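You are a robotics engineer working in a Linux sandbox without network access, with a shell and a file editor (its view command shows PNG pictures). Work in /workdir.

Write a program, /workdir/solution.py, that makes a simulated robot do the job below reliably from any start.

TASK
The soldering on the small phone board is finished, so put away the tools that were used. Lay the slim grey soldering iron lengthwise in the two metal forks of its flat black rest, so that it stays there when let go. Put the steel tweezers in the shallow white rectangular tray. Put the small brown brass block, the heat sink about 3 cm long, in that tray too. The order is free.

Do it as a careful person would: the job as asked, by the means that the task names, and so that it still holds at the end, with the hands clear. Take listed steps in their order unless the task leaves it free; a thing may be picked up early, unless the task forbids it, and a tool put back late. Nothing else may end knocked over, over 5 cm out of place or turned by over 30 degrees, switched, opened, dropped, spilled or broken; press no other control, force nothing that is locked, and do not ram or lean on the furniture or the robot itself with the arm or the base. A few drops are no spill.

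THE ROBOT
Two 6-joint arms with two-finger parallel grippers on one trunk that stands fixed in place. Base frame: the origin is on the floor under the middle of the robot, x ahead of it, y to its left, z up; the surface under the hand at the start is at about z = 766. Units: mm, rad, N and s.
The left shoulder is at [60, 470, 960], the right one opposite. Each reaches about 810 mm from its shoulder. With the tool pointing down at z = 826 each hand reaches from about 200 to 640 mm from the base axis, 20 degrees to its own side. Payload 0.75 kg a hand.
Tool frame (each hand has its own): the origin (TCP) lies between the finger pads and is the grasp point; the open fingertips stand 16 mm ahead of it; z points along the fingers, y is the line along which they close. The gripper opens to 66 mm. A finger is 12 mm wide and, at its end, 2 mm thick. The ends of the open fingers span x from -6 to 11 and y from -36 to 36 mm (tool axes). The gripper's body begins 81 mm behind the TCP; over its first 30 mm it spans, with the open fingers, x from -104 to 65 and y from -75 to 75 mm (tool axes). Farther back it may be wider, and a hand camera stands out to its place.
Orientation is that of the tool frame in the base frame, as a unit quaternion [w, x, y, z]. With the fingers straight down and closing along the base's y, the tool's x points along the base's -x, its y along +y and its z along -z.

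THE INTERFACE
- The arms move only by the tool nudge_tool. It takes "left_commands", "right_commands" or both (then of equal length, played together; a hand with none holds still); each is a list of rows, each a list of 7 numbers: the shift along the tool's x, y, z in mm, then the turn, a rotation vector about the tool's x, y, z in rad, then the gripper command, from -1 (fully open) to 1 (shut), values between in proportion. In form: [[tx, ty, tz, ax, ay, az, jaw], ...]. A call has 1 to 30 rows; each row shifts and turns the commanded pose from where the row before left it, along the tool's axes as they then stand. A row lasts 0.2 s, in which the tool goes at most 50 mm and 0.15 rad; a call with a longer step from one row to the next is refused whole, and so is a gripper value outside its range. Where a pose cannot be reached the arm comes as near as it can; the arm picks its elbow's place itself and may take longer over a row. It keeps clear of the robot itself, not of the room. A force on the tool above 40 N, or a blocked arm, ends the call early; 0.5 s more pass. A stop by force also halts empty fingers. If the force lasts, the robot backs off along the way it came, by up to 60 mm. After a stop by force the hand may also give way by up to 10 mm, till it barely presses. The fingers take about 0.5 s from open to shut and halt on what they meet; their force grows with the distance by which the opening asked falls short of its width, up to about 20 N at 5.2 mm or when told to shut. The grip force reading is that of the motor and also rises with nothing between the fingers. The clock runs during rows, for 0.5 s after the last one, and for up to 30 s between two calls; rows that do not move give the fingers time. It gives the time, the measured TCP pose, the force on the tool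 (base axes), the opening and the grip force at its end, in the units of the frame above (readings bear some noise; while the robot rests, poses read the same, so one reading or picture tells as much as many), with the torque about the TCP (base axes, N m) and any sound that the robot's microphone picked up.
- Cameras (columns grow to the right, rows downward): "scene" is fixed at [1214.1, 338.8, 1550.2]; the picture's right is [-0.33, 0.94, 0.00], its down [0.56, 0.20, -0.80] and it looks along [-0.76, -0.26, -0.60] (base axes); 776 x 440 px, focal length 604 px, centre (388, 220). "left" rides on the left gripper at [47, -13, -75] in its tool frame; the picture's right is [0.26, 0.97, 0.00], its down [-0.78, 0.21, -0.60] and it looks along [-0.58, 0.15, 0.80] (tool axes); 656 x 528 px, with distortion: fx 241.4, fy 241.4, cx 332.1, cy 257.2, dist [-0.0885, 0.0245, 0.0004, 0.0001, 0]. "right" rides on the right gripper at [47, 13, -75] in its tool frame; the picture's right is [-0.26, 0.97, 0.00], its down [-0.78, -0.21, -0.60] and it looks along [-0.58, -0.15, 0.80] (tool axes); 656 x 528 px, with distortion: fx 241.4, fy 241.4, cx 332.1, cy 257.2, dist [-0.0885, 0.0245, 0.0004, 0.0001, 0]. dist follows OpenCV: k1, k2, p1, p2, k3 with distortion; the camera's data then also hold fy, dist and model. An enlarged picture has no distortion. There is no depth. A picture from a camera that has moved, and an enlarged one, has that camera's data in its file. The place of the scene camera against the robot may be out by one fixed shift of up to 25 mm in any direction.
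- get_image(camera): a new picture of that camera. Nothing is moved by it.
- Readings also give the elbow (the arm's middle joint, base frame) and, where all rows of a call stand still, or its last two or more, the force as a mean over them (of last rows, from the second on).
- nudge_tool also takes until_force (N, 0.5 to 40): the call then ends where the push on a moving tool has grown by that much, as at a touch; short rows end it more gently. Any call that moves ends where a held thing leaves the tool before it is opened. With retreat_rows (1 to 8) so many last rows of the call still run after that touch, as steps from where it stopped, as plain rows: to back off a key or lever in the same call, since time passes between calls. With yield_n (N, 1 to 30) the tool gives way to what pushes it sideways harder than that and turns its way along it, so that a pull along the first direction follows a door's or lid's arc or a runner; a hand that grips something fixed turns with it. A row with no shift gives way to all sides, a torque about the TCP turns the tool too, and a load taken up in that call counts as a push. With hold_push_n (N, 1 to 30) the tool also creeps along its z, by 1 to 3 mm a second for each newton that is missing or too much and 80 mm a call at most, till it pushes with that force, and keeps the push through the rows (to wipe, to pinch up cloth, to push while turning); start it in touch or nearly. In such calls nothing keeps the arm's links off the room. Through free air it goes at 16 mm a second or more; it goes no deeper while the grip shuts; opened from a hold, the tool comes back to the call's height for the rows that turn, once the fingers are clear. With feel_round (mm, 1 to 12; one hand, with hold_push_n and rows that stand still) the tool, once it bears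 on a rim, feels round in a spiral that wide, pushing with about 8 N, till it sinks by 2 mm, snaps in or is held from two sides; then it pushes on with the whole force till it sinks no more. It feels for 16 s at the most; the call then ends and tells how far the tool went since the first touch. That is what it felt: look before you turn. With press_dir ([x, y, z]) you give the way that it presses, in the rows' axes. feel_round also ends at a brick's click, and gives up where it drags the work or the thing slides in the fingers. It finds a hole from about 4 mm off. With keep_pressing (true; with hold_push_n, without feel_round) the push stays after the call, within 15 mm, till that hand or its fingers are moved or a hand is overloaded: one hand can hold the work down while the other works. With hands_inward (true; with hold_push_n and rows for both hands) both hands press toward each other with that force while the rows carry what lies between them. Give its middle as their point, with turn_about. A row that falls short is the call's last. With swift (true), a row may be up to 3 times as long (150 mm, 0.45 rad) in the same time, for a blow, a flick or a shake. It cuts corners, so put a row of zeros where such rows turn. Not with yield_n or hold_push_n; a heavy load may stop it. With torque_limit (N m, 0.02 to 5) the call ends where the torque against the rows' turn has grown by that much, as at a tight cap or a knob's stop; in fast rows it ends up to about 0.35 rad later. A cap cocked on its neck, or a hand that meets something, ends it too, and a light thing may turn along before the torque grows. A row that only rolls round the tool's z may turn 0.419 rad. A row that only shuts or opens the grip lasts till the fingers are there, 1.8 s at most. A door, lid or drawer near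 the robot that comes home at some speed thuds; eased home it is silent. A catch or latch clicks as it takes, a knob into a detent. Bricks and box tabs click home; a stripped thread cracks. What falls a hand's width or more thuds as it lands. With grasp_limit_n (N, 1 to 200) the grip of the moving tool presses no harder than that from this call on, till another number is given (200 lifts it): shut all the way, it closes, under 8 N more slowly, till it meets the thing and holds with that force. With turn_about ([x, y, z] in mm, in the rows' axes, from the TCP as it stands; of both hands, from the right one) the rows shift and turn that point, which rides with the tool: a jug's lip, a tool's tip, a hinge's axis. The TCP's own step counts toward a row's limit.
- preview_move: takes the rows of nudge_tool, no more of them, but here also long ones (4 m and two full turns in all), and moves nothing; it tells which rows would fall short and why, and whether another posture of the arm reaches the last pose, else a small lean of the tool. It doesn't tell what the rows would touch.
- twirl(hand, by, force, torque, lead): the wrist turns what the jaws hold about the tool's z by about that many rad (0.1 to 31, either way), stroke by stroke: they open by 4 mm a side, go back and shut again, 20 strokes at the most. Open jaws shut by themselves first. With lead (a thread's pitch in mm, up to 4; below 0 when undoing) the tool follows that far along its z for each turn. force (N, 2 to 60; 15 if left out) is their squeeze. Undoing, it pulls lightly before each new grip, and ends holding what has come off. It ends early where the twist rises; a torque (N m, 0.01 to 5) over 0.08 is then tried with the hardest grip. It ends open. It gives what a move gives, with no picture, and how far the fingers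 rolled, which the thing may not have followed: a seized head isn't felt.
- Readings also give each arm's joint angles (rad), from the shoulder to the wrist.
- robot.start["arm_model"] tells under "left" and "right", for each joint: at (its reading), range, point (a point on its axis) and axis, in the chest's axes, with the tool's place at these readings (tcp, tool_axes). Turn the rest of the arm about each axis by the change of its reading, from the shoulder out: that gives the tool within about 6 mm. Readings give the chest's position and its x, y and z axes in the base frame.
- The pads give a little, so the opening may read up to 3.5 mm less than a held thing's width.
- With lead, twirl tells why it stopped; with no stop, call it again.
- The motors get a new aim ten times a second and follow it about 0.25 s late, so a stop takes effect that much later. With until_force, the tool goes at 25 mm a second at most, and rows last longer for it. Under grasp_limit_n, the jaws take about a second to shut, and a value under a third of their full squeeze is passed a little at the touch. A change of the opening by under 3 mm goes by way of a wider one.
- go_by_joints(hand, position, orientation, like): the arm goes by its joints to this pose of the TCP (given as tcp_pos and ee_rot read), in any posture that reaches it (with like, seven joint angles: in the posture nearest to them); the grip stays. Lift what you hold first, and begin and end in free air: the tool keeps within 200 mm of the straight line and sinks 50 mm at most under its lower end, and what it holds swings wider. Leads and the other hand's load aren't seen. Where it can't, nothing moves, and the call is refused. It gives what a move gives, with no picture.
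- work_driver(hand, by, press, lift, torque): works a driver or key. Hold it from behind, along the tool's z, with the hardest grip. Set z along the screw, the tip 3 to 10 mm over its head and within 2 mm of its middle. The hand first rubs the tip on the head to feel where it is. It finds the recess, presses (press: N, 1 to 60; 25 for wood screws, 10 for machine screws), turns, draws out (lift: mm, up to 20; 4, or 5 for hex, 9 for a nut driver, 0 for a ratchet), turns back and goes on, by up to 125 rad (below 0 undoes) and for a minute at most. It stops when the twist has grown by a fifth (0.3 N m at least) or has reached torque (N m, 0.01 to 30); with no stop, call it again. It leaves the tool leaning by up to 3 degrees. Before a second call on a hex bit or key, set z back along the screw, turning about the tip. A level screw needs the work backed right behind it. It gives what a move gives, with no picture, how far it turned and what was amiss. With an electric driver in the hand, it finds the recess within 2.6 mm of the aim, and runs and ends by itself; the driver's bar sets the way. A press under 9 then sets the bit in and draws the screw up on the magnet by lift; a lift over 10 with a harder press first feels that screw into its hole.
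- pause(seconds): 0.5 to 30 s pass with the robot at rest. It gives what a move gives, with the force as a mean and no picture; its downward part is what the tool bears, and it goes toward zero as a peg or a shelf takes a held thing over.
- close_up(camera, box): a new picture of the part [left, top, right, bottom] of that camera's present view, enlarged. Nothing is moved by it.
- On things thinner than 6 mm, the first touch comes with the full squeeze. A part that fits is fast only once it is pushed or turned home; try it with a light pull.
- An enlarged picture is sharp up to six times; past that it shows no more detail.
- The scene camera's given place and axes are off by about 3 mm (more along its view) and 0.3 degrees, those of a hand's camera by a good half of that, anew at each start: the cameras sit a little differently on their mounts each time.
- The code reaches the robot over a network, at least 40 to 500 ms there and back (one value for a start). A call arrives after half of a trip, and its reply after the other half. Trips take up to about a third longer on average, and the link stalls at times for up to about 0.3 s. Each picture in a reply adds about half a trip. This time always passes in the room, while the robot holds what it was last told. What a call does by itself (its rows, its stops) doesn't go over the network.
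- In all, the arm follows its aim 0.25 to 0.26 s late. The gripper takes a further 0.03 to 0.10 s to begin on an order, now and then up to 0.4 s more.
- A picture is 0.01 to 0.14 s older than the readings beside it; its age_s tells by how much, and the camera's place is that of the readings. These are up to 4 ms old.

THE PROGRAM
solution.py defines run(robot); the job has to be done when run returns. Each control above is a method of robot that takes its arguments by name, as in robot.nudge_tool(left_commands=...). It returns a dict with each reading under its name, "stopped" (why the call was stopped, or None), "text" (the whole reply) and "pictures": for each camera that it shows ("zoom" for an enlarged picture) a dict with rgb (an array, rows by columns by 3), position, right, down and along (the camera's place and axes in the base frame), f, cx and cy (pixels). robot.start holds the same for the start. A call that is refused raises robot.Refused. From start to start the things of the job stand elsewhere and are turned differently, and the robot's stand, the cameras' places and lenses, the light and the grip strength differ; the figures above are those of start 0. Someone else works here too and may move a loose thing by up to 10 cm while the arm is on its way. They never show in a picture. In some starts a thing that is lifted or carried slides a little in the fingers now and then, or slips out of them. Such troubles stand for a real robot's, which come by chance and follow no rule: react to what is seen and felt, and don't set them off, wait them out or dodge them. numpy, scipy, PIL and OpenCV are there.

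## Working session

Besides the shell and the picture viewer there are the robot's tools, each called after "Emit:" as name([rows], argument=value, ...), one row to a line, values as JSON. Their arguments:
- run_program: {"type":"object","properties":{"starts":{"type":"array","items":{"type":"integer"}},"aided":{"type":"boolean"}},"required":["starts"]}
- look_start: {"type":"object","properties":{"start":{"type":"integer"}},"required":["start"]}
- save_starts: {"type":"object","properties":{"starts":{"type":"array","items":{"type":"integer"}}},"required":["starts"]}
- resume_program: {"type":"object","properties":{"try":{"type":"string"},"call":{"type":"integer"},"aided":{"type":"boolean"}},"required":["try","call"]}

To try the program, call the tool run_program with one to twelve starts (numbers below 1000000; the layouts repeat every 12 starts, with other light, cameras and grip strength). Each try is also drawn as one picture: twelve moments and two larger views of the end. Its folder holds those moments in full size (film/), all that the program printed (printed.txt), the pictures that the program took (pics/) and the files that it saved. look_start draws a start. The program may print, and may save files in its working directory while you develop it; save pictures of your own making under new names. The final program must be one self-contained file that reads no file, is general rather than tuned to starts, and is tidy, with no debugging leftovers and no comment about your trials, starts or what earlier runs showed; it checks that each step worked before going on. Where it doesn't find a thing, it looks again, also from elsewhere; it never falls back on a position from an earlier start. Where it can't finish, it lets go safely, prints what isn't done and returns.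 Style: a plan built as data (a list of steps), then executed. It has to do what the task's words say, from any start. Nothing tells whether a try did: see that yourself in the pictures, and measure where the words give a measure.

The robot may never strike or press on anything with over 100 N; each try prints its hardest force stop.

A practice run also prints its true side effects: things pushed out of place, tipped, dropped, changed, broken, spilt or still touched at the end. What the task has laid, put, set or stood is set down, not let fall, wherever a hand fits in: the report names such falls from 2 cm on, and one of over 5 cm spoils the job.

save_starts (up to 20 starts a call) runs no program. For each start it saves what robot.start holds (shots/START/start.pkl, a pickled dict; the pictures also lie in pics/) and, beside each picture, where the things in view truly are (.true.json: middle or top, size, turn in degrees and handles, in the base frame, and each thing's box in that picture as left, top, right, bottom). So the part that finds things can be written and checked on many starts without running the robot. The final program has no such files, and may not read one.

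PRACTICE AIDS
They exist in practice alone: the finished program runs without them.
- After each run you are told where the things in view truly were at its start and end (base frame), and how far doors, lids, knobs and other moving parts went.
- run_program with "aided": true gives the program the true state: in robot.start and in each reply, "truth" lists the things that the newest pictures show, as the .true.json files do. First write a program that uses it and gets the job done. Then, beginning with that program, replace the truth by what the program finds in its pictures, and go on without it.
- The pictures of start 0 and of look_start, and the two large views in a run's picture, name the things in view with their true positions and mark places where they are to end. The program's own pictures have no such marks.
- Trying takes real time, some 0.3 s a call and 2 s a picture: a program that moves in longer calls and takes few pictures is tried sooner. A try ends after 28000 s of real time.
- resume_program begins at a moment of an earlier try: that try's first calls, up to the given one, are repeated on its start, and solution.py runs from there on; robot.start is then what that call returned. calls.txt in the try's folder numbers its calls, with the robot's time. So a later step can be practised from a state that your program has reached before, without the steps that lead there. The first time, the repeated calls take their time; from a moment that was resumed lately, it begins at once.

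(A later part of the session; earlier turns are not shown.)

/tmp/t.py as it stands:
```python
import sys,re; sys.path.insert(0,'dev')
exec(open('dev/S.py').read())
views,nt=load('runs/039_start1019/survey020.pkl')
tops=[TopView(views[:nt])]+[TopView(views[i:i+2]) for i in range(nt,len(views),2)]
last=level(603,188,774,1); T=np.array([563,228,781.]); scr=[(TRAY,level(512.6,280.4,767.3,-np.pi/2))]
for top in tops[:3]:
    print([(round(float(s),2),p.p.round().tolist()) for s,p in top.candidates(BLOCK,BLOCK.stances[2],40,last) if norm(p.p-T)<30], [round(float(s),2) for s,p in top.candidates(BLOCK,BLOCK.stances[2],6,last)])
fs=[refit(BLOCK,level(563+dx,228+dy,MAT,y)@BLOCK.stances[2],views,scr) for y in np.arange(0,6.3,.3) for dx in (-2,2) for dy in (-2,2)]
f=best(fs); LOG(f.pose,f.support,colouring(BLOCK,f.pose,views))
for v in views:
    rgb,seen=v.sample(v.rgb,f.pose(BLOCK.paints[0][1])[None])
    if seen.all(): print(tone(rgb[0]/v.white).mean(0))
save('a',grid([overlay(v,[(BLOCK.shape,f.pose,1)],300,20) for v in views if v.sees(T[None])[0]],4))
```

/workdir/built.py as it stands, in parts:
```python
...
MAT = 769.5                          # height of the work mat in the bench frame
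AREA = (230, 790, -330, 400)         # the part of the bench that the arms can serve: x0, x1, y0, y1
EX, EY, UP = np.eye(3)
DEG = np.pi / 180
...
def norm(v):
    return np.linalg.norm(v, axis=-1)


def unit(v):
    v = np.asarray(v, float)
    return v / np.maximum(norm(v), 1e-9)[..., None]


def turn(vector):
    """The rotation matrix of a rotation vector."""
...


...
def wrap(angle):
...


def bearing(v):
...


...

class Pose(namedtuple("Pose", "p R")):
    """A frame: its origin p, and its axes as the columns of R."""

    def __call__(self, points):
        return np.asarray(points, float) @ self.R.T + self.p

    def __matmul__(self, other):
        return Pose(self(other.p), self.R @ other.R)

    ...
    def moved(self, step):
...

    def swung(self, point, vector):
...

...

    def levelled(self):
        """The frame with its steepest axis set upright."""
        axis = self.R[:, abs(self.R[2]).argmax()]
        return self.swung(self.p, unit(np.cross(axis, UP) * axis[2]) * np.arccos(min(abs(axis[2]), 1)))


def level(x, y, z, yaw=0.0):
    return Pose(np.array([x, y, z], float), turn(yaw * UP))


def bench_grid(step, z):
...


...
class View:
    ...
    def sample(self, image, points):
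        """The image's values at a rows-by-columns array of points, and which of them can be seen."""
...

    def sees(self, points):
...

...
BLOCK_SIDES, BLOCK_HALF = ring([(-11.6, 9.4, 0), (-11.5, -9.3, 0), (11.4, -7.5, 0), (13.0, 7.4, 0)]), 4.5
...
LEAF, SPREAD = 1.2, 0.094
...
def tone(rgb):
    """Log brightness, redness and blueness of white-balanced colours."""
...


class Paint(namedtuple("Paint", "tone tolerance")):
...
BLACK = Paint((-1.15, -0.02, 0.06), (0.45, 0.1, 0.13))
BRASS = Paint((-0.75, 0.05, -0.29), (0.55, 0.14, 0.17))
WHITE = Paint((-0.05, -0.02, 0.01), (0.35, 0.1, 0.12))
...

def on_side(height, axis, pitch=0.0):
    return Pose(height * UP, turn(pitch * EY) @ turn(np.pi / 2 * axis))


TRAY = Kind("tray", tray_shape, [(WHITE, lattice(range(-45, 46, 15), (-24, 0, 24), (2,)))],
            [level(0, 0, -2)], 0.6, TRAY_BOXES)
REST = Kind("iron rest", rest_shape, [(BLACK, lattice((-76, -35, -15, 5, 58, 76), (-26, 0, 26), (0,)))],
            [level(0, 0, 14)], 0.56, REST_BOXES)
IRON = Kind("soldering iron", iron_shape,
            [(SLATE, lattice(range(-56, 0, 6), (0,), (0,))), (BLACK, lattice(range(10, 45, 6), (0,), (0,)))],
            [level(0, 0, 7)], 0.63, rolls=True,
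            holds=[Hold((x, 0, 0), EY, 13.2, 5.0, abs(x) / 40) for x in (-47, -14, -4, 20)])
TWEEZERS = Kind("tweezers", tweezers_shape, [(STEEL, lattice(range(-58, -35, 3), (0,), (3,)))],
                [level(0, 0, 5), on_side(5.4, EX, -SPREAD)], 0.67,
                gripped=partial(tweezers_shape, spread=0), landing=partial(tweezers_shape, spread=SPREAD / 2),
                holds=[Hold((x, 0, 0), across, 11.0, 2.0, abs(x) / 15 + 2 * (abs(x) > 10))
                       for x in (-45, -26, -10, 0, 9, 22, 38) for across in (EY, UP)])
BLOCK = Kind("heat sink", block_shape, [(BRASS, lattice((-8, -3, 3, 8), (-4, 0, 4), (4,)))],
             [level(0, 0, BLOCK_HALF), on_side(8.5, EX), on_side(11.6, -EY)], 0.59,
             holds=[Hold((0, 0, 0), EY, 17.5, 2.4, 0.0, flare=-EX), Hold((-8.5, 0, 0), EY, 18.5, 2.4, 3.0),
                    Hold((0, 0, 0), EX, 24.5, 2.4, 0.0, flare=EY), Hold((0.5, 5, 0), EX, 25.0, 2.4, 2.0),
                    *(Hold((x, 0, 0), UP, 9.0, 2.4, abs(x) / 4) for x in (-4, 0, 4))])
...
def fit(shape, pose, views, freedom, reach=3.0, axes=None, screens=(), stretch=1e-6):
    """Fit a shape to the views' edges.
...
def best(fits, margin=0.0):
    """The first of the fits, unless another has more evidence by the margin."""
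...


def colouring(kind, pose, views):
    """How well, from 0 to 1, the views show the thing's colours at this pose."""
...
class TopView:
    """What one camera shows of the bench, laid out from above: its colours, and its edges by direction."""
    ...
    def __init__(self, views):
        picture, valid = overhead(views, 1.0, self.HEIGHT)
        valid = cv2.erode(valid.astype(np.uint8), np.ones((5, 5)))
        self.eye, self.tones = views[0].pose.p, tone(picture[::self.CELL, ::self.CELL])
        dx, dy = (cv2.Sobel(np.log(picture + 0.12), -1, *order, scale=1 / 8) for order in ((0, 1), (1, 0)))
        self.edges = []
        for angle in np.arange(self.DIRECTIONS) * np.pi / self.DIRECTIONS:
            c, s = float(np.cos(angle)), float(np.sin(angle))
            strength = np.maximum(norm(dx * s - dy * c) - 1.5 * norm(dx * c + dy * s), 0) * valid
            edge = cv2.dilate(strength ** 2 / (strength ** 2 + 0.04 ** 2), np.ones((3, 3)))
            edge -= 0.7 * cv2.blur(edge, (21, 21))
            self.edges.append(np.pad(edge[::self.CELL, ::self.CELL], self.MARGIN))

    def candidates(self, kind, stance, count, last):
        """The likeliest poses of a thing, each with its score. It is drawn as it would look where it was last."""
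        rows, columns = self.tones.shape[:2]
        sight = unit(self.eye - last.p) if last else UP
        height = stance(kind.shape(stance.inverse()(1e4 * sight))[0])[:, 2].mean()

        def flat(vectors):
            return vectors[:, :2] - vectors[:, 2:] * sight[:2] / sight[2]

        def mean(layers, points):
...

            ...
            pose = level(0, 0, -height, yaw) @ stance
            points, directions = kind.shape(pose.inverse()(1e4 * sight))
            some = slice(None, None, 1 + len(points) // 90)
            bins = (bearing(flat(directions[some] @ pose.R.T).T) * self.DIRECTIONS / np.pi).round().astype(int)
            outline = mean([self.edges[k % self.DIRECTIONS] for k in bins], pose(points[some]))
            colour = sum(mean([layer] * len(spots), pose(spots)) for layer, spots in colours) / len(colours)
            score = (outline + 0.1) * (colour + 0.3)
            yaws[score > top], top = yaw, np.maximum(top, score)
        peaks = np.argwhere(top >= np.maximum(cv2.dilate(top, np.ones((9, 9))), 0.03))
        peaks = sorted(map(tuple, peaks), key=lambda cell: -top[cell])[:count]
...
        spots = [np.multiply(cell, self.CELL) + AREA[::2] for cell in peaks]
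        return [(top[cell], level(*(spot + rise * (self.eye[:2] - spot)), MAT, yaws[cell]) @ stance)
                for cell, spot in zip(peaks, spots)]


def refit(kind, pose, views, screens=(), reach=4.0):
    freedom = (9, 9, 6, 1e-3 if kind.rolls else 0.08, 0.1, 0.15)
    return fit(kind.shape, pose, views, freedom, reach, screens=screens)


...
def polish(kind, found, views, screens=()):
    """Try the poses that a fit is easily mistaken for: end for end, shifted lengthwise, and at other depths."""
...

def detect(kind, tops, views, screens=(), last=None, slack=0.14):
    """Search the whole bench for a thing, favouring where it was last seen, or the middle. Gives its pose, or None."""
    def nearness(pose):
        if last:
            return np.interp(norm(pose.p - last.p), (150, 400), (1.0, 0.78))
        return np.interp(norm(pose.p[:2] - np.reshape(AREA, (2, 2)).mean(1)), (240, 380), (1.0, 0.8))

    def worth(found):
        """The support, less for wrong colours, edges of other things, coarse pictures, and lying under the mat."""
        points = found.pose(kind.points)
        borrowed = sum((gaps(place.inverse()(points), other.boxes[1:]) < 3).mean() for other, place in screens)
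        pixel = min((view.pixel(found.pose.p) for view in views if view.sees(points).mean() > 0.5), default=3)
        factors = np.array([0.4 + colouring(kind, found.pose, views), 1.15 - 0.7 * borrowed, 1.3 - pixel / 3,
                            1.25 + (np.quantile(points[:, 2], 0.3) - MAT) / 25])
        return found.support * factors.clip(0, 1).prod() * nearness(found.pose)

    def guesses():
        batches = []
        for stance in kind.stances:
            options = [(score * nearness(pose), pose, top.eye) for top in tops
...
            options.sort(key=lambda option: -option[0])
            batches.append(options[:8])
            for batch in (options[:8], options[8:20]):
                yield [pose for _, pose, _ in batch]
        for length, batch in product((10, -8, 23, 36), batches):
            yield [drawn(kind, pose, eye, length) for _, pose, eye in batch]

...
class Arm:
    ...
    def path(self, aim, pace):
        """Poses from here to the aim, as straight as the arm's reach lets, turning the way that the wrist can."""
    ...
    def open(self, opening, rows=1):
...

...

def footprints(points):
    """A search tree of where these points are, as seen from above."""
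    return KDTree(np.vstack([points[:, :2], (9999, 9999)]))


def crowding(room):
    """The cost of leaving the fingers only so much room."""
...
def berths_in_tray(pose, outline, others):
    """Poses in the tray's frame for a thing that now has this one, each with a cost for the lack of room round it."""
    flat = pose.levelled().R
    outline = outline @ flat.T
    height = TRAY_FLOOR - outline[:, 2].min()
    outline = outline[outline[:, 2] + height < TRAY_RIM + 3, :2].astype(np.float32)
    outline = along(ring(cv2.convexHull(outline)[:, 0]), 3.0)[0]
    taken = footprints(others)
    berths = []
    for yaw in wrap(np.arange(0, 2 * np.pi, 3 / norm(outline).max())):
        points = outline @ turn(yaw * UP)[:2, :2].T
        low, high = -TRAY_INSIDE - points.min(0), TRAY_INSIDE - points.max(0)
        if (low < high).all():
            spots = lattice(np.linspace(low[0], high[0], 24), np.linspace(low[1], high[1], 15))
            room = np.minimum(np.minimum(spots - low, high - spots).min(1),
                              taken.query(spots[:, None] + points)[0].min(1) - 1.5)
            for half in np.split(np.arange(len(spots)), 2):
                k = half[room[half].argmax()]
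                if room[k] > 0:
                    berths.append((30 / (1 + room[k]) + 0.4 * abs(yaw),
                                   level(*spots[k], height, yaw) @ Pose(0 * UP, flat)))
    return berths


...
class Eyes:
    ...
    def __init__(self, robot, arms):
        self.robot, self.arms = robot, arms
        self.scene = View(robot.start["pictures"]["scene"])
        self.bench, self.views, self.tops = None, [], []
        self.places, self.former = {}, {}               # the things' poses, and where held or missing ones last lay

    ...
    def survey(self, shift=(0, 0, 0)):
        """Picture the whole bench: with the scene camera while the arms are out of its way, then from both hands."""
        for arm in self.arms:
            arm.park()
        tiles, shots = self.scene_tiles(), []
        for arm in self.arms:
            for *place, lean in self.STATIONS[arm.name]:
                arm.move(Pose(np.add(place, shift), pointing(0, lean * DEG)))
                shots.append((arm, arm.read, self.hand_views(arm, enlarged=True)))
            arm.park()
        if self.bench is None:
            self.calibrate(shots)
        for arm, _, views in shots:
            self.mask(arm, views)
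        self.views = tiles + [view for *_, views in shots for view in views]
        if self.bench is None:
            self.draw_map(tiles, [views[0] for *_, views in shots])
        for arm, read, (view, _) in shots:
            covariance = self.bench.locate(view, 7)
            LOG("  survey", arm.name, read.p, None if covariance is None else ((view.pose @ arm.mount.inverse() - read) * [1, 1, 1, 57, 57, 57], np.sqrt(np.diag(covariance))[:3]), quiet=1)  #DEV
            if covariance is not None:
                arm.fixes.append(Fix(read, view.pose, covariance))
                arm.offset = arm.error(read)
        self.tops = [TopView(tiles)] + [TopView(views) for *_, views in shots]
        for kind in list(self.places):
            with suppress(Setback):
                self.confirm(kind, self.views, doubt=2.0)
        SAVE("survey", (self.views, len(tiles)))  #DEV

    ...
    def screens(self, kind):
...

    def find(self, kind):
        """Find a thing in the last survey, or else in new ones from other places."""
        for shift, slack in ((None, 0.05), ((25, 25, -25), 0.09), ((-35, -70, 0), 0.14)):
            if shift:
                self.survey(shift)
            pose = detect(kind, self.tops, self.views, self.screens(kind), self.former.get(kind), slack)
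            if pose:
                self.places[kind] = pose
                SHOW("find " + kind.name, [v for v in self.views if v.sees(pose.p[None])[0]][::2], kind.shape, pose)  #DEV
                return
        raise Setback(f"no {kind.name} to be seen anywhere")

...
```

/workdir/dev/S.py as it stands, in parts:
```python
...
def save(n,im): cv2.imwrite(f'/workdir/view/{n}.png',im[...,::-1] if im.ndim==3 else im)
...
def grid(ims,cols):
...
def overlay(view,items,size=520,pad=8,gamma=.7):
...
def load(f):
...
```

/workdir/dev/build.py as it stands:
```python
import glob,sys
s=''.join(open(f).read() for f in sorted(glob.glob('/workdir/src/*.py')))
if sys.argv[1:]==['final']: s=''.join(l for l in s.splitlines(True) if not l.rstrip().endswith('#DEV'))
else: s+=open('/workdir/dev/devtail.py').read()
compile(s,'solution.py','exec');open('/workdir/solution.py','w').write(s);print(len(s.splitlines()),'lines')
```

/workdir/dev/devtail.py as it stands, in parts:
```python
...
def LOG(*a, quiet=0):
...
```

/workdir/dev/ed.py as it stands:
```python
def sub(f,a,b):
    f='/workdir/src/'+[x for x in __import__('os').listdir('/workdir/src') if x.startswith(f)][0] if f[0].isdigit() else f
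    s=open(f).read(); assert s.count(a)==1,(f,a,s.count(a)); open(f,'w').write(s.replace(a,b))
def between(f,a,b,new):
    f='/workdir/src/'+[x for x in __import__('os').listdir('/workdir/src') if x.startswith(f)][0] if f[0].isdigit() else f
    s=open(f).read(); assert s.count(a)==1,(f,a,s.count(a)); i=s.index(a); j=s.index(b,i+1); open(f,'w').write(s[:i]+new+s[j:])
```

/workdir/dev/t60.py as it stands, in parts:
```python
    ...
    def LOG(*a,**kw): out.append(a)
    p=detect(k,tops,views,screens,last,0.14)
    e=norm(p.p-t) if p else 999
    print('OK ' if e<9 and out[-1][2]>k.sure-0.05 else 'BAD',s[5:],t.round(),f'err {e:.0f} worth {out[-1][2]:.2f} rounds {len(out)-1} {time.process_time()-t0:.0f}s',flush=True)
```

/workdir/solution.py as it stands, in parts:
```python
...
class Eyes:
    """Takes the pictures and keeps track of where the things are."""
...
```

View /workdir/view/a.png

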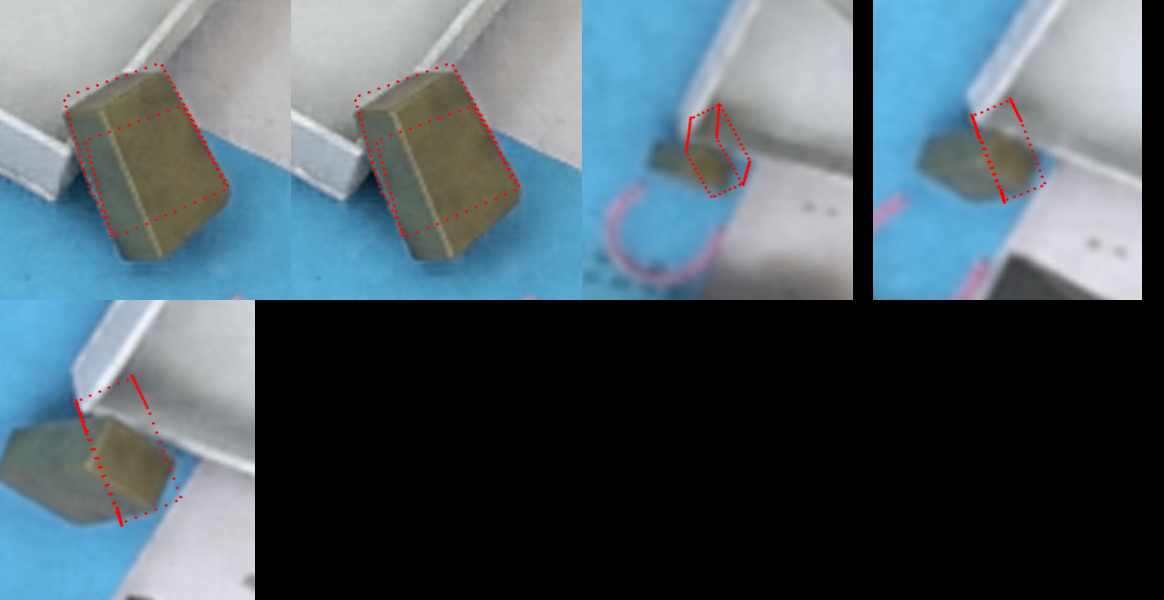

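```bash
cd /workdir && sed -i 's/228+dy/223+dy/' /tmp/t.py && cat >> /tmp/t.py <<'E'
for top in tops:
    print([(round(float(s),2),p.p[:2].round().tolist()) for s,p in top.candidates(BLOCK,BLOCK.stances[2],10,last)])
for s,p in tops[0].candidates(BLOCK,BLOCK.stances[2],40,last):
    if norm(p.p-T)<30:
        f=refit(BLOCK,p,views,scr); LOG(p,f.pose,f.support); f=polish(BLOCK,f,views,scr); LOG(f.pose,f.support)
E
python3 /tmp/t.py
```

```text
[(0.39, [563.0, 223.0, 781.0]), (0.34, [555.0, 239.0, 781.0])] [0.59, 0.56, 0.52, 0.48, 0.48, 0.46]
[(0.22, [552.0, 230.0, 781.0])] [0.38, 0.36, 0.34, 0.34, 0.33, 0.32]
[(0.36, [556.0, 232.0, 781.0]), (0.17, [534.0, 222.0, 781.0])] [0.5, 0.43, 0.38, 0.36, 0.36, 0.32]
[562.26 222.8  788.13]@-152.9,[51.36 23.84] 0.397 0.24
[-1.15  0.01 -0.3 ]
[-1.15  0.01 -0.29]
[-0.95 -0.3   0.06]
[-0.96 -0.16 -0.06]
[-0.97 -0.12 -0.06]
[(0.59, [346.0, 147.0]), (0.56, [380.0, -191.0]), (0.52, [603.0, 14.0]), (0.48, [358.0, -85.0]), (0.48, [622.0, 16.0]), (0.46, [358.0, 94.0]), (0.46, [356.0, -240.0]), (0.46, [358.0, 112.0]), (0.45, [358.0, 211.0]), (0.45, [356.0, 36.0])]
[(0.38, [251.0, 297.0]), (0.36, [245.0, 311.0]), (0.34, [283.0, 232.0]), (0.34, [330.0, 152.0]), (0.33, [318.0, 166.0]), (0.32, [269.0, 295.0]), (0.3, [312.0, 229.0]), (0.3, [332.0, 140.0]), (0.29, [330.0, 168.0]), (0.29, [267.0, 234.0])]
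[(0.5, [697.0, 87.0]), (0.43, [656.0, 266.0]), (0.38, [627.0, 79.0]), (0.36, [556.0, 232.0]), (0.36, [674.0, 83.0]), (0.32, [469.0, 158.0]), (0.27, [597.0, 22.0]), (0.26, [501.0, -51.0]), (0.25, [522.0, -102.0]), (0.25, [532.0, -100.0])]
[(0.42, [391.0, -113.0]), (0.36, [527.0, -205.0]), (0.35, [338.0, 115.0]), (0.34, [473.0, -74.0]), (0.34, [344.0, 62.0]), (0.34, [407.0, -103.0]), (0.34, [324.0, 98.0]), (0.33, [340.0, 88.0]), (0.33, [340.0, 78.0]), (0.33, [306.0, 21.0])]
[(0.4, [384.0, -133.0]), (0.4, [384.0, -121.0]), (0.28, [476.0, -72.0]), (0.27, [494.0, -64.0]), (0.26, [496.0, -213.0]), (0.25, [514.0, -209.0]), (0.25, [439.0, -215.0]), (0.25, [463.0, 136.0]), (0.25, [478.0, -227.0]), (0.25, [466.0, -211.0])]
[562.77 222.83 781.1 ]@-124.6,[57.3  0. ] [561.09 223.56 784.51]@-124.0,[56.38 -0.31] 0.243
[562.31 223.6  783.02]@46.0,[-56.21  -1.32] 0.265
[554.82 238.74 781.1 ]@113.0,[57.3  0. ] [555.57 241.43 775.12]@21.9,[57.16  3.98] 0.196
[557.01 242.43 771.69]@31.7,[54.67 16.97] 0.205
```

View /workdir/view/a.png

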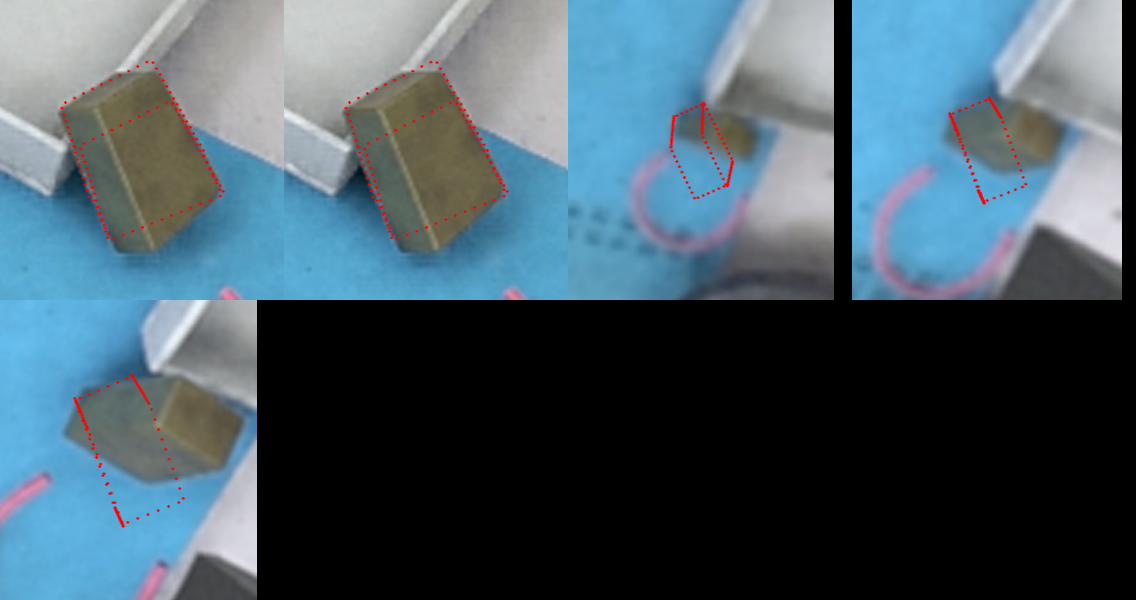

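```bash
cd /workdir && cat > /tmp/t.py <<'E'
import sys,re; sys.path.insert(0,'dev')
exec(open('dev/S.py').read())
views,nt=load('runs/039_start1019/survey020.pkl')
T=np.array([563,228,781.]); scr=[(TRAY,level(512.6,280.4,767.3,-np.pi/2))]
rng=np.random.default_rng(0)
fs=[fit(BLOCK.shape,(level(560,228,MAT,rng.uniform(0,6.3))@BLOCK.stances[2]).moved(rng.normal(size=6)*[3,3,1,.25,.25,0]),views,(9,9,9,.3,.3,.3),4.,screens=scr) for _ in range(500)]
for f in sorted(fs,key=lambda f:-f.evidence)[:5]: LOG(f.pose.p,f.pose.R.T.ravel(),f.support,colouring(BLOCK,f.pose,views))
f=best(fs)
for v in views:
    rgb,seen=v.sample(v.rgb,f.pose(BLOCK.paints[0][1])[None])
    if seen.all(): print(tone(rgb[0]/v.white).mean(0))
save('a',grid([overlay(v,[(BLOCK.shape,f.pose,1)],300,20) for v in views if v.sees(T[None])[0]],5))
E
python3 /tmp/t.py
```

```text
[561.51 227.85 780.43] [-0.7   0.14  0.7  -0.1  -0.99  0.1   0.7   0.    0.71] 0.655 0.269
[561.51 227.83 780.44] [-0.7   0.14  0.7  -0.1  -0.99  0.1   0.7   0.    0.71] 0.655 0.27
[561.51 227.84 780.43] [-0.7   0.14  0.7  -0.1  -0.99  0.1   0.7   0.    0.71] 0.655 0.27
[561.51 227.85 780.43] [-0.7   0.14  0.7  -0.1  -0.99  0.1   0.7   0.    0.71] 0.655 0.27
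[561.51 227.82 780.44] [-0.7   0.14  0.7  -0.1  -0.99  0.1   0.7   0.    0.71] 0.655 0.27
[-1.18  0.06 -0.37]
[-1.18  0.07 -0.36]
[-0.94 -0.23  0.08]
[-0.96 -0.15 -0.03]
[-0.97 -0.09 -0.04]
```

View /workdir/view/a.png

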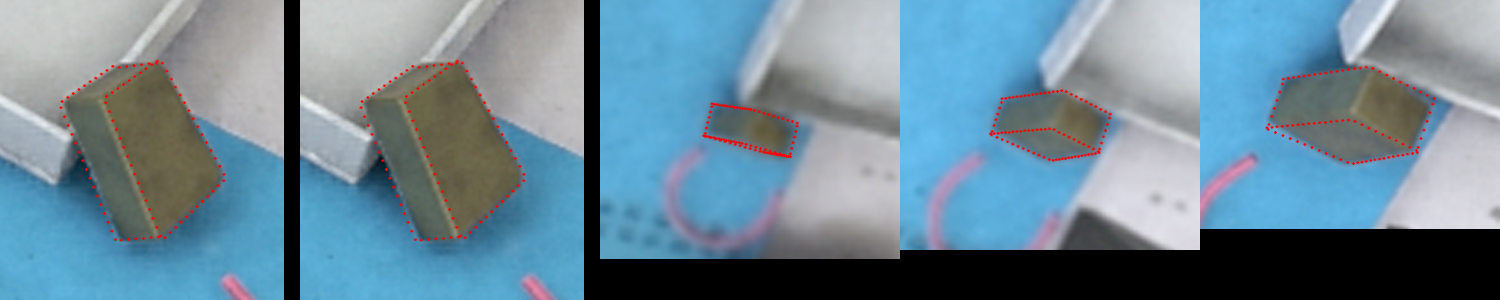

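```bash
cd /workdir && cat > /tmp/t.py <<'E'
import sys,re; sys.path.insert(0,'dev')
exec(open('dev/S.py').read())
ims=[]
for r,n in (('014_start85',544),('018_start98',291),('016_start88',257),('019_start102',158),('017_start92',265),('018_start94',332),('029_start129',72),('014_start84',280)):
    a,b=[load(f) for f in (sorted(glob.glob(f'runs/{r}/survey*.pkl'))[0],f'runs/{r}/survey{n:03d}.pkl')]
    A,B=TopView(a[0][:a[1]]),TopView(b[0][:b[1]])
    d=norm(cv2.blur(A.tones-B.tones,(2,2)))
    print(r,np.percentile(d[d>0],[50,90,97]))
    im=(np.exp(B.tones[...,:1]).clip(0,1)*np.ones(3)*255).astype(np.uint8); im[d>0.15]=(255,255,0); im[d>0.25]=(255,0,0); ims.append(im)
save('a',grid(ims,4))
T=[]
for f in sorted(glob.glob('runs/0*/log.txt'))[6:70:2]:
    m=re.search(r'detect heat sink [\d.]+ \[(.*?)\]@(.*?),',open(f).read())
    if not m: continue
    p=level(*map(float,m[1].split()),float(m[2])*DEG); views,nt=load(sorted(glob.glob(f[:-7]+'survey*.pkl'))[0])
    for v in views:
        rgb,seen=v.sample(v.rgb,p(BLOCK.paints[0][1])[None])
        if seen.all(): T.append(tone(rgb[0]/v.white).mean(0))
print(np.percentile(T,[2,16,50,84,98],axis=0))
E
python3 /tmp/t.py
```

```text
014_start85 [0.02 0.21 1.01]
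018_start98 [0.02 0.14 0.8 ]
016_start88 [0.04 0.17 1.23]
019_start102 [0.03 0.11 0.97]
017_start92 [0.02 0.28 1.25]
018_start94 [0.01 0.14 0.72]
029_start129 [0.01 0.05 1.76]
014_start84 [0.02 0.22 1.46]
[[-1.1   0.01 -0.37]
 [-0.98  0.02 -0.33]
 [-0.8   0.05 -0.26]
 [-0.6   0.06 -0.23]
 [-0.44  0.07 -0.18]]
```

View /workdir/view/a.png

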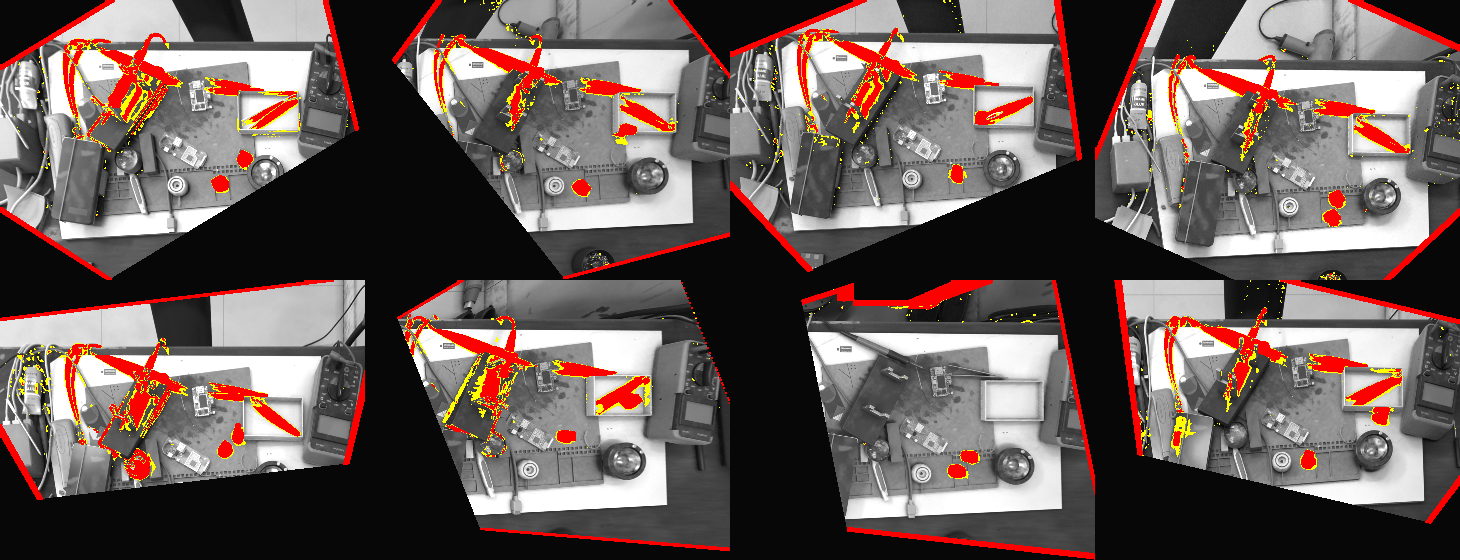

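```bash
cd /workdir/dev && python3 - <<'E'
from ed import *
sub('40','''        self.eye, self.tones = views[0].pose.p, tone(picture[::self.CELL, ::self.CELL])
''','''        self.eye, self.grid = views[0].pose.p, bench_grid(self.CELL, self.HEIGHT)[..., :2]
        self.tones, self.valid = tone(picture[::self.CELL, ::self.CELL]), valid[::self.CELL, ::self.CELL] > 0
''')
sub('40','''    def candidates(self, kind, stance, count, last):
''','''    def changes(self, earlier):
        """A search tree of the spots that do not look as in the earlier top view, or that can't be seen."""
        return KDTree(self.grid[(norm(cv2.blur(self.tones - earlier.tones, (2, 2))) > 0.25) | ~self.valid])

    def candidates(self, kind, stance, last, weights):
''')
between('40','        peaks = np.argwhere(top','\n\ndef refit','''        top *= weights
        peaks = np.argwhere(top >= np.maximum(cv2.dilate(top, np.ones((9, 9))), 0.02))
        rise = (MAT + height - self.HEIGHT) / (self.eye[2] - self.HEIGHT)
        spots = self.grid + rise * (self.eye[:2] - self.grid)
        return [(top[cell], level(*spots[cell], MAT, yaws[cell]) @ stance)
                for cell in sorted(map(tuple, peaks), key=lambda cell: -top[cell])[:6]]
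''')
between('40','def detect(','    def worth(','''def detect(kind, tops, views, screens=(), last=None, changes=None, slack=0.14):
    """Search the whole bench for a thing. Gives its pose, or None."""
    def odds(spots):
        """At first the middle is favoured; later the spot where it was last seen, and near ones that have changed."""
        if not last:
            return np.interp(norm(spots - np.reshape(AREA, (2, 2)).mean(1)), (240, 380), (1.0, 0.8))
        away = norm(spots - last.p[:2])
        calm = np.minimum(away, changes.query(spots)[0]) - 0.3 * kind.radius
        return np.minimum(np.interp(away, (150, 400), (1.0, 0.78)), np.interp(calm, (3, 20), (1.0, 0.78)))

''')
sub('40','nearness(found.pose)','odds(found.pose.p[:2])')
sub('40','''        batches = []
''','''        batches, weights = [], odds(tops[0].grid) ** (3 if last else 1)
''')
sub('40','''            options = [(score * nearness(pose), pose, top.eye) for top in tops
                       for score, pose in top.candidates(kind, stance, 6, last)]
''','''            options = [(*option, top.eye) for top in tops for option in top.candidates(kind, stance, last, weights)]
''')
sub('30','''def on_side(height, axis, pitch=0.0):
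    return Pose(height * UP, turn(pitch * EY) @ turn(np.pi / 2 * axis))
''','''def tilted(height, roll, pitch):
    return Pose(height * UP, turn(pitch * DEG * EY) @ turn(roll * DEG * EX))
''')
sub('30','on_side(5.4, EX, -SPREAD)','tilted(5.4, 90, -SPREAD / DEG)')
sub('30',"[level(0, 0, BLOCK_HALF), on_side(8.5, EX), on_side(11.6, -EY)], 0.59,","""[level(0, 0, BLOCK_HALF), tilted(8.5, 90, 0), tilted(9, 45, 0), tilted(10, 0, -30), tilted(12, 0, -55),
              tilted(11.6, 0, -90)], 0.59,""")
sub('30',"Paint((-0.75, 0.05, -0.29), (0.55, 0.14, 0.17))","Paint((-0.85, 0.04, -0.27), (0.6, 0.14, 0.17))")
sub('60',"        self.bench, self.views, self.tops = None, [], []\n","        self.bench, self.views, self.tops, self.first_top = None, [], [], None\n")
sub('60',"        self.tops = [TopView(tiles)] + [TopView(views) for *_, views in shots]\n","        self.tops = [TopView(tiles)] + [TopView(views) for *_, views in shots]\n        self.first_top = self.first_top or self.tops[0]\n")
sub('60',"            pose = detect(kind, self.tops, self.views, self.screens(kind), self.former.get(kind), slack)\n","""            pose = detect(kind, self.tops, self.views, self.screens(kind), self.former.get(kind),
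                          self.tops[0].changes(self.first_top), slack)
""")
sub('/workdir/dev/t60.py',"    p=detect(k,tops,views,screens,last,0.14)\n","""    v0,n0=load(sorted(glob.glob(s[:-13]+'survey*.pkl'))[0]); first=TopView(v0[:n0])
    if '039' in s: first.tones[norm(first.grid-t[:2])<15]+=1; first.tones[norm(first.grid-(480,0))<90]+=1; first.tones[norm(first.grid-(480,220))<70]+=1
    p=detect(k,tops,views,screens,last,tops[0].changes(first),0.14)
""")
E
cd ..; export OMP_NUM_THREADS=1 OPENBLAS_NUM_THREADS=1; (python3 dev/t60.py heat 0 > /tmp/h0.txt 2>&1 & python3 dev/t60.py heat 1 > /tmp/h1.txt 2>&1; wait); cat /tmp/h0.txt /tmp/h1.txt | sort -k2 > /tmp/h_new.txt; wc -l /tmp/h_new.txt; grep -v "OK .*rounds [12] " /tmp/h_new.txt
```

```text
36 /tmp/h_new.txt
OK  014_start84/survey280.pkl [495. 244. 775.] err 3 worth 0.59 rounds 21 36s
OK  017_start92/survey265.pkl [533. 143. 777.] err 2 worth 0.62 rounds 4 14s
OK  039_start1019/survey044.pkl [563. 228. 781.] err 1 worth 0.59 rounds 37 59s
OK  039_start1019/survey067.pkl [563. 228. 781.] err 2 worth 0.58 rounds 37 75s
BAD 039_start1019/survey020.pkl [563. 228. 781.] err 2 worth 0.48 rounds 37 61s
```

```bash
cd /workdir/dev && python3 - <<'E'
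from ed import *
sub('40','return KDTree(self.grid[','return footprints(self.grid[')
sub('55','''def footprints(points):
    """A search tree of where these points are, as seen from above."""
    return KDTree(np.vstack([points[:, :2], (9999, 9999)]))


''','')
sub('10','''class Pose(namedtuple''','''def footprints(points):
    """A search tree of where these points are, as seen from above."""
    return KDTree(np.vstack([points[:, :2], (9999, 9999)]))


class Pose(namedtuple''')
between('10','    def levelled(self):','\n\ndef level(','''    def levelled(self, most=np.pi):
        """The frame with its steepest axis turned upright, by so much at most."""
        axis = self.R[:, abs(self.R[2]).argmax()]
        return self.swung(self.p, unit(np.cross(axis, UP) * axis[2]) * min(np.arccos(min(abs(axis[2]), 1)), most))
''')
sub('55','flat = pose.levelled().R','flat = pose.levelled(25 * DEG).R')
E
cd ..; cat > dev/t61.py <<'E'
# offline: first detection on all first surveys
import sys,re; sys.path.insert(0,'dev')
exec(open('dev/S.py').read())
seen=set(); runs=[]
for f in sorted(glob.glob('runs/0*/log.txt')):
    s=f.split('start')[1]
    if 12<=int(f[5:8])<39 and s not in seen and glob.glob(f[:-7]+'survey*.pkl'): seen.add(s); runs.append(f)
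for f in runs[int(sys.argv[1])::2]:
    views,nt=load(sorted(glob.glob(f[:-7]+'survey*.pkl'))[0]); txt=open(f).read().split('STEP find',1)[-1]
    tops=[TopView(views[:nt])]+[TopView(views[i:i+2]) for i in range(nt,len(views),2)]
    P={}; row=[]
    for k in (REST,IRON,TRAY,TWEEZERS,BLOCK):
        out=[]
        def LOG(*a,**kw): out.append(a)
        p=P[k]=detect(k,tops,views,[(x,q) for x,q in P.items() if x.boxes and q],slack=0.05)
        m=re.search(r'detect '+k.name+r' ([\d.]+) \[(.*?)\]@(.*?),',txt)
        if not m: continue
        e=norm(p.p-np.array(m[2].split(),float)) if p else 999
        a=abs(wrap((bearing(p.R[:,0])-float(m[3])*DEG)*(2 if k is TRAY else 1)))/DEG if p else 0
        if e>2 or a>6 or out[-1][2]<k.sure or len(out)>3: row.append(f'{k.name} e{e:.0f} a{a:.0f} {out[-1][2]:.2f}/{m[1]} r{len(out)-1}')
    print(f[5:-8],*row,flush=True)
E
export OMP_NUM_THREADS=1 OPENBLAS_NUM_THREADS=1; for i in 0 1; do (python3 dev/t60.py tweez $i > /tmp/t$i.txt 2>&1; python3 dev/t60.py solder $i > /tmp/i$i.txt 2>&1; python3 dev/t61.py $i > /tmp/f$i.txt 2>&1) & done; wait; cat /tmp/t[01].txt /tmp/i[01].txt | wc -l;  cat /tmp/t[01].txt /tmp/i[01].txt | grep -v "OK .*rounds [12] "; cat /tmp/f[01].txt | wc -l; cat /tmp/f[01].txt | grep " "
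```

```text
Still running in the background as job /tmp/bash_jobs.1000/def043ce2785 (pid 12002).
```

```bash
cat /tmp/t[01].txt /tmp/i[01].txt | wc -l;  cat /tmp/t[01].txt /tmp/i[01].txt | grep -v "OK .*rounds [12] "; cat /tmp/f[01].txt | wc -l; cat /tmp/f[01].txt | grep " "
```

```text
91
BAD 012_start38/survey126.pkl [190. 262.   4.] err 999 worth 0.43 rounds 13 119s
OK  012_start59/survey138.pkl [509. 291. 774.] err 4 worth 0.64 rounds 13 69s
OK  013_start78/survey144.pkl [501. 239. 774.] err 3 worth 0.65 rounds 13 74s
OK  014_start83/survey167.pkl [489. 264. 772.] err 7 worth 0.72 rounds 4 24s
OK  016_start86/survey195.pkl [390. 147. 780.] err 6 worth 0.78 rounds 4 49s
OK  016_start87/survey195.pkl [440. 180. 779.] err 6 worth 0.71 rounds 4 33s
OK  016_start88/survey257.pkl [440. 216. 770.] err 7 worth 0.67 rounds 4 42s
OK  016_start89/survey325.pkl [446. 213. 770.] err 7 worth 0.74 rounds 4 28s
BAD 017_start90/survey384.pkl [489. 198. 775.] err 9 worth 0.68 rounds 2 22s
BAD 017_start91/survey352.pkl [449. 236. 775.] err 1 worth 0.61 rounds 13 71s
OK  018_start93/survey187.pkl [454. 204. 778.] err 2 worth 0.67 rounds 13 67s
BAD 018_start94/survey332.pkl [453. 186. 774.] err 5 worth 0.56 rounds 13 97s
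BAD 018_start95/survey336.pkl [506. 275. 776.] err 17 worth 0.55 rounds 13 109s
OK  018_start96/survey244.pkl [394. 178. 785.] err 8 worth 0.66 rounds 13 43s
OK  018_start97/survey192.pkl [442. 204. 786.] err 7 worth 0.67 rounds 7 69s
OK  018_start98/survey231.pkl [454. 230. 774.] err 3 worth 0.62 rounds 13 59s
OK  024_start110/survey136.pkl [452. 227. 774.] err 2 worth 0.64 rounds 13 47s
OK  012_start52/survey134.pkl [448. 219. 774.] err 2 worth 0.64 rounds 13 69s
BAD 013_start43/survey136.pkl [446. 239. 774.] err 2 worth 0.57 rounds 13 99s
OK  013_start80/survey130.pkl [502. 217. 774.] err 2 worth 0.67 rounds 13 65s
OK  014_start84/survey169.pkl [443. 230. 775.] err 3 worth 0.63 rounds 13 70s
OK  014_start85/survey486.pkl [447. 209. 774.] err 2 worth 0.67 rounds 13 46s
OK  016_start86/survey340.pkl [448. 206. 781.] err 7 worth 0.71 rounds 4 27s
OK  016_start88/survey193.pkl [436. 213. 770.] err 7 worth 0.69 rounds 4 42s
OK  016_start89/survey198.pkl [420. 151. 782.] err 7 worth 0.79 rounds 7 50s
OK  017_start92/survey201.pkl [495. 216. 781.] err 6 worth 0.63 rounds 13 57s
BAD 018_start94/survey172.pkl [454. 182. 774.] err 5 worth 0.56 rounds 13 92s
OK  018_start95/survey230.pkl [425. 232. 769.] err 7 worth 0.80 rounds 4 32s
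BAD 018_start95/survey419.pkl [500. 280. 770.] err 999 worth 0.48 rounds 13 107s
BAD 018_start96/survey358.pkl [424. 207. 775.] err 8 worth 0.59 rounds 13 44s
OK  018_start97/survey368.pkl [450. 215. 780.] err 6 worth 0.79 rounds 4 39s
BAD 019_start102/survey158.pkl [497. 238. 775.] err 2 worth 0.60 rounds 13 52s
OK  024_start111/survey136.pkl [433. 165. 774.] err 2 worth 0.65 rounds 13 43s
OK  012_start38/survey126.pkl [433. -25. 807.] err 2 worth 0.76 rounds 6 48s
BAD 014_start85/survey071.pkl [368. -58. 803.] err 4 worth 0.51 rounds 7 24s
OK  016_start88/survey193.pkl [410. -44. 806.] err 2 worth 0.72 rounds 6 41s
OK  016_start89/survey198.pkl [422. -51. 806.] err 1 worth 0.72 rounds 7 51s
OK  016_start90/survey189.pkl [462. -61. 807.] err 2 worth 0.75 rounds 6 42s
OK  017_start90/survey188.pkl [462. -61. 806.] err 1 worth 0.75 rounds 6 34s
OK  017_start92/survey201.pkl [474. -46. 807.] err 1 worth 0.75 rounds 4 33s
OK  018_start93/survey071.pkl [373. -52. 803.] err 1 worth 0.72 rounds 6 41s
OK  018_start94/survey064.pkl [414. -70. 808.] err 1 worth 0.79 rounds 6 61s
OK  018_start96/survey070.pkl [353. -50. 804.] err 1 worth 0.73 rounds 4 38s
BAD 018_start98/survey073.pkl [356. -32. 794.] err 2 worth 0.49 rounds 7 25s
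OK  024_start111/survey136.pkl [405. -95. 807.] err 1 worth 0.76 rounds 4 26s
OK  012_start52/survey134.pkl [416. -39. 806.] err 2 worth 0.76 rounds 4 23s
OK  013_start80/survey130.pkl [475. -46. 807.] err 1 worth 0.73 rounds 4 23s
OK  014_start82/survey171.pkl [408. -99. 808.] err 2 worth 0.75 rounds 6 39s
OK  014_start83/survey167.pkl [464.   5. 806.] err 2 worth 0.76 rounds 7 43s
OK  014_start85/survey174.pkl [420. -57. 806.] err 1 worth 0.74 rounds 6 46s
OK  016_start86/survey195.pkl [417. -48. 806.] err 1 worth 0.73 rounds 7 62s
OK  018_start93/survey187.pkl [425. -51. 806.] err 1 worth 0.71 rounds 6 44s
OK  018_start94/survey172.pkl [429. -85. 807.] err 1 worth 0.74 rounds 4 23s
OK  018_start95/survey178.pkl [474.  20. 805.] err 2 worth 0.74 rounds 4 25s
OK  018_start96/survey244.pkl [398. -53. 807.] err 2 worth 0.74 rounds 4 44s
OK  018_start97/survey192.pkl [424. -51. 807.] err 1 worth 0.76 rounds 4 30s
OK  019_start107/survey151.pkl [467.  -8. 807.] err 2 worth 0.73 rounds 6 53s
2
```

```bash
cd /workdir; grep -h "detect solder" runs/014_start85/log.txt runs/018_start98/log.txt | cut -c1-120;  grep -h "detect tweez\|confirm tweez" runs/018_start95/log.txt | cut -c1-120 | tail -14; cat /tmp/f[01].txt
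```

```text
23 36s detect soldering iron 0.699 [355.79 -51.09 776.26]@65.3,[ 3.7 -0. ]
71 151s detect soldering iron 0.64 [367.69 -58.09 803.99]@27.2,[24.54 -0.38]
23 33s detect soldering iron 0.755 [355.55 -22.98 775.66]@65.0,[3.49 0.06]
73 151s detect soldering iron 0.493 [354.86 -33.67 793.87]@23.3,[16.52  0.09]
94 208s detect soldering iron 0.462 [356.08 -33.66 774.94]@23.1,[17.36 -0.14]
115 263s detect soldering iron 0.79 [355.04 -33.54 793.65]@23.1,[22.17  4.32]
193 417s confirm tweezers 0.74 [-0.03  0.2  -0.1   0.02 -0.05  0.02] [452.62 211.6  774.05]
230 482s detect tweezers 0.412 [372.63 315.41 781.51]@91.0,[-4.22 55.69]
251 538s detect tweezers 0.761 [428.64 230.76 774.89]@-94.0,[ 7.74 56.77]
257 578s confirm tweezers 0.76 [-0.06  0.05 -0.18  0.23 -0.04 -0.11] [428.58 230.81 774.71]
262 585s confirm tweezers 0.75 [-0.08  0.53 -0.56 -0.05 -0.16 -0.01] [428.5  231.34 774.15]
268 594s confirm tweezers 0.75 [-0.05 -0.09 -0.39 -0.49 -0.12  0.07] [428.46 231.26 773.75]
312 677s confirm tweezers 0.78 [ 2.42 -5.92  6.37 -7.64 -5.25 -0.67] [509.9  275.44 782.37]
336 716s confirm tweezers 0.64 [ 1.29 -0.84 -1.14 -0.17 -0.83 -0.02] [512.1  272.39 782.31]
342 752s confirm tweezers 0.79 [-0.63 -0.13  1.31  0.06  0.2  -0.  ] [511.46 272.25 783.63]
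348 761s confirm tweezers 0.8 [ 0.19  0.3  -0.56  0.17  0.15  0.19] [511.66 272.56 783.07]
352 767s confirm tweezers 0.8 [-0.88  0.92  0.16  0.34  0.16  0.29] [510.77 273.47 783.22]
380 830s confirm tweezers 0.79 [-0.94 -1.05 -1.77 -3.79  2.62 -0.09] [504.21 280.73 776.46]
419 896s confirm tweezers 0.75 [-0.53 -0.99  0.08  0.26 -0.31  0.08] [503.7  279.89 776.46]
477 1013s confirm tweezers 0.72 [ 0.74  0.24 -1.31  0.08  0.02 -0.8 ] [504.45 280.14 775.15]
012_start42
012_start49
```

```bash
sleep 570; cat /tmp/f[01].txt | wc -l; cat /tmp/f[01].txt | grep " "
```

```text
47
018_start96 tweezers e0 a0 0.65/0.654 r12
019_start104 tweezers e999 a0 0.58/0.576 r12
```

```bash
cd /workdir && cat /tmp/f[01].txt | wc -l; python3 dev/build.py && cat >> solution.py <<'E'

_init = Eyes.__init__
def _i(self, *a):
    _init(self, *a); self.former = {BLOCK: level(603, 188, 774, 1), TWEEZERS: level(513.3, 278, 775.3, -120.3 * DEG)}
Eyes.__init__ = _i
TopView.changes = lambda s, e: footprints(s.grid[(norm(s.grid - (563, 228)) < 15) | (norm(s.grid - (480, 0)) < 90) | (norm(s.grid - (490, 240)) < 70)])
E
```

```text
47
1580 lines
```

Emit:
resume_program(try="030_start1019", call=138, aided=true)

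```text
start 1019: the program ran to its end; ended at 540 s after 106 calls; force stops 0; side effects: none; picture: runs/040_start1019/film.png
truly, at the start (base frame, mm): soldering iron middle [412.0, 15.0, 776.0], turned -27.0 degrees; iron rest top [496.0, -3.0, 803.0], turned 150.0 degrees; steel tweezers middle [461.0, 199.0, 775.0], turned 173.0 degrees; parts tray top [510.0, 270.0, 770.0], turned -92.0 degrees; brass heat sink middle [600.0, 178.0, 774.0], turned 147.0 degrees; hot air wand middle [432.0, 431.0, 902.0], turned -96.0 degrees; red test plug middle [430.0, 382.0, 811.0], turned -99.0 degrees; black test plug middle [421.0, 392.0, 805.0], turned -99.0 degrees; meter max button middle [508.0, 362.0, 802.0], slid to -0.0 (shut 0.0, open 2.0); tweezer leaf middle [452.0, 201.0, 775.0], turned to -0.0 degrees (shut 0.0, open 10.0); meter range dial middle [474.0, 393.0, 802.0], turned to -0.0 degrees (shut -120.0, open 120.0); parts tray middle [510.0, 270.0, 774.0], turned -90.0 degrees; multimeter middle [507.0, 386.0, 781.0], turned -99.0 degrees; glue cap middle [384.0, -209.0, 767.0], turned -93.0 degrees; sim holder middle [450.0, 124.0, 772.0], turned -83.0 degrees; phone main board middle [472.0, 133.0, 771.0], turned -83.0 degrees
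truly, at the end (base frame, mm): soldering iron middle [480.0, 9.0, 807.0], turned -118.0 degrees; iron rest top [496.0, -2.0, 803.0], turned 150.0 degrees; steel tweezers middle [516.0, 270.0, 775.0], turned 150.0 degrees; parts tray top [510.0, 272.0, 770.0], turned -92.0 degrees; brass heat sink middle [495.0, 303.0, 774.0], turned -154.0 degrees; hot air wand middle [432.0, 431.0, 902.0], turned -96.0 degrees; glue cap middle [384.0, -209.0, 767.0], turned -93.0 degrees; red test plug middle [430.0, 382.0, 811.0], turned -99.0 degrees; glue tube middle [442.0, -212.0, 775.0], turned -93.0 degrees; gold usb-c plug middle [438.0, -247.0, 763.0], turned -96.0 degrees; black test plug middle [421.0, 392.0, 805.0], turned -99.0 degrees; charging port board middle [442.0, -268.0, 760.0], turned -90.0 degrees; sim holder middle [450.0, 124.0, 772.0], turned -83.0 degrees; black usb-c plug middle [461.0, -188.0, 763.0], turned -86.0 degrees; phone main board middle [472.0, 133.0, 771.0], turned -83.0 degrees; flex strip middle [467.0, -301.0, 760.0], turned -90.0 degrees
truly, parts that move: meter max button slides from 0 (shut) to 2 (open) mm: -0 at the start, -0 to -0 on the way, -0 at the end; tweezer leaf turns from 0 (shut) to 10 (open) degrees: -0 at the start, -0 to -0 on the way, -0 at the end; meter range dial turns from -120 (shut) to 120 (open) degrees: -0 at the start, -0 to -0 on the way, -0 at the end; uv torch button slides from 0 (shut) to 2 (open) mm: -0 at the start, -0 to -0 on the way, -0 at the end
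Done: the soldering iron into the iron rest
Done: the tweezers into the tray
Done: the heat sink into the tray
```

```bash
cd /workdir && python3 dev/build.py
```

```text
1580 lines
```

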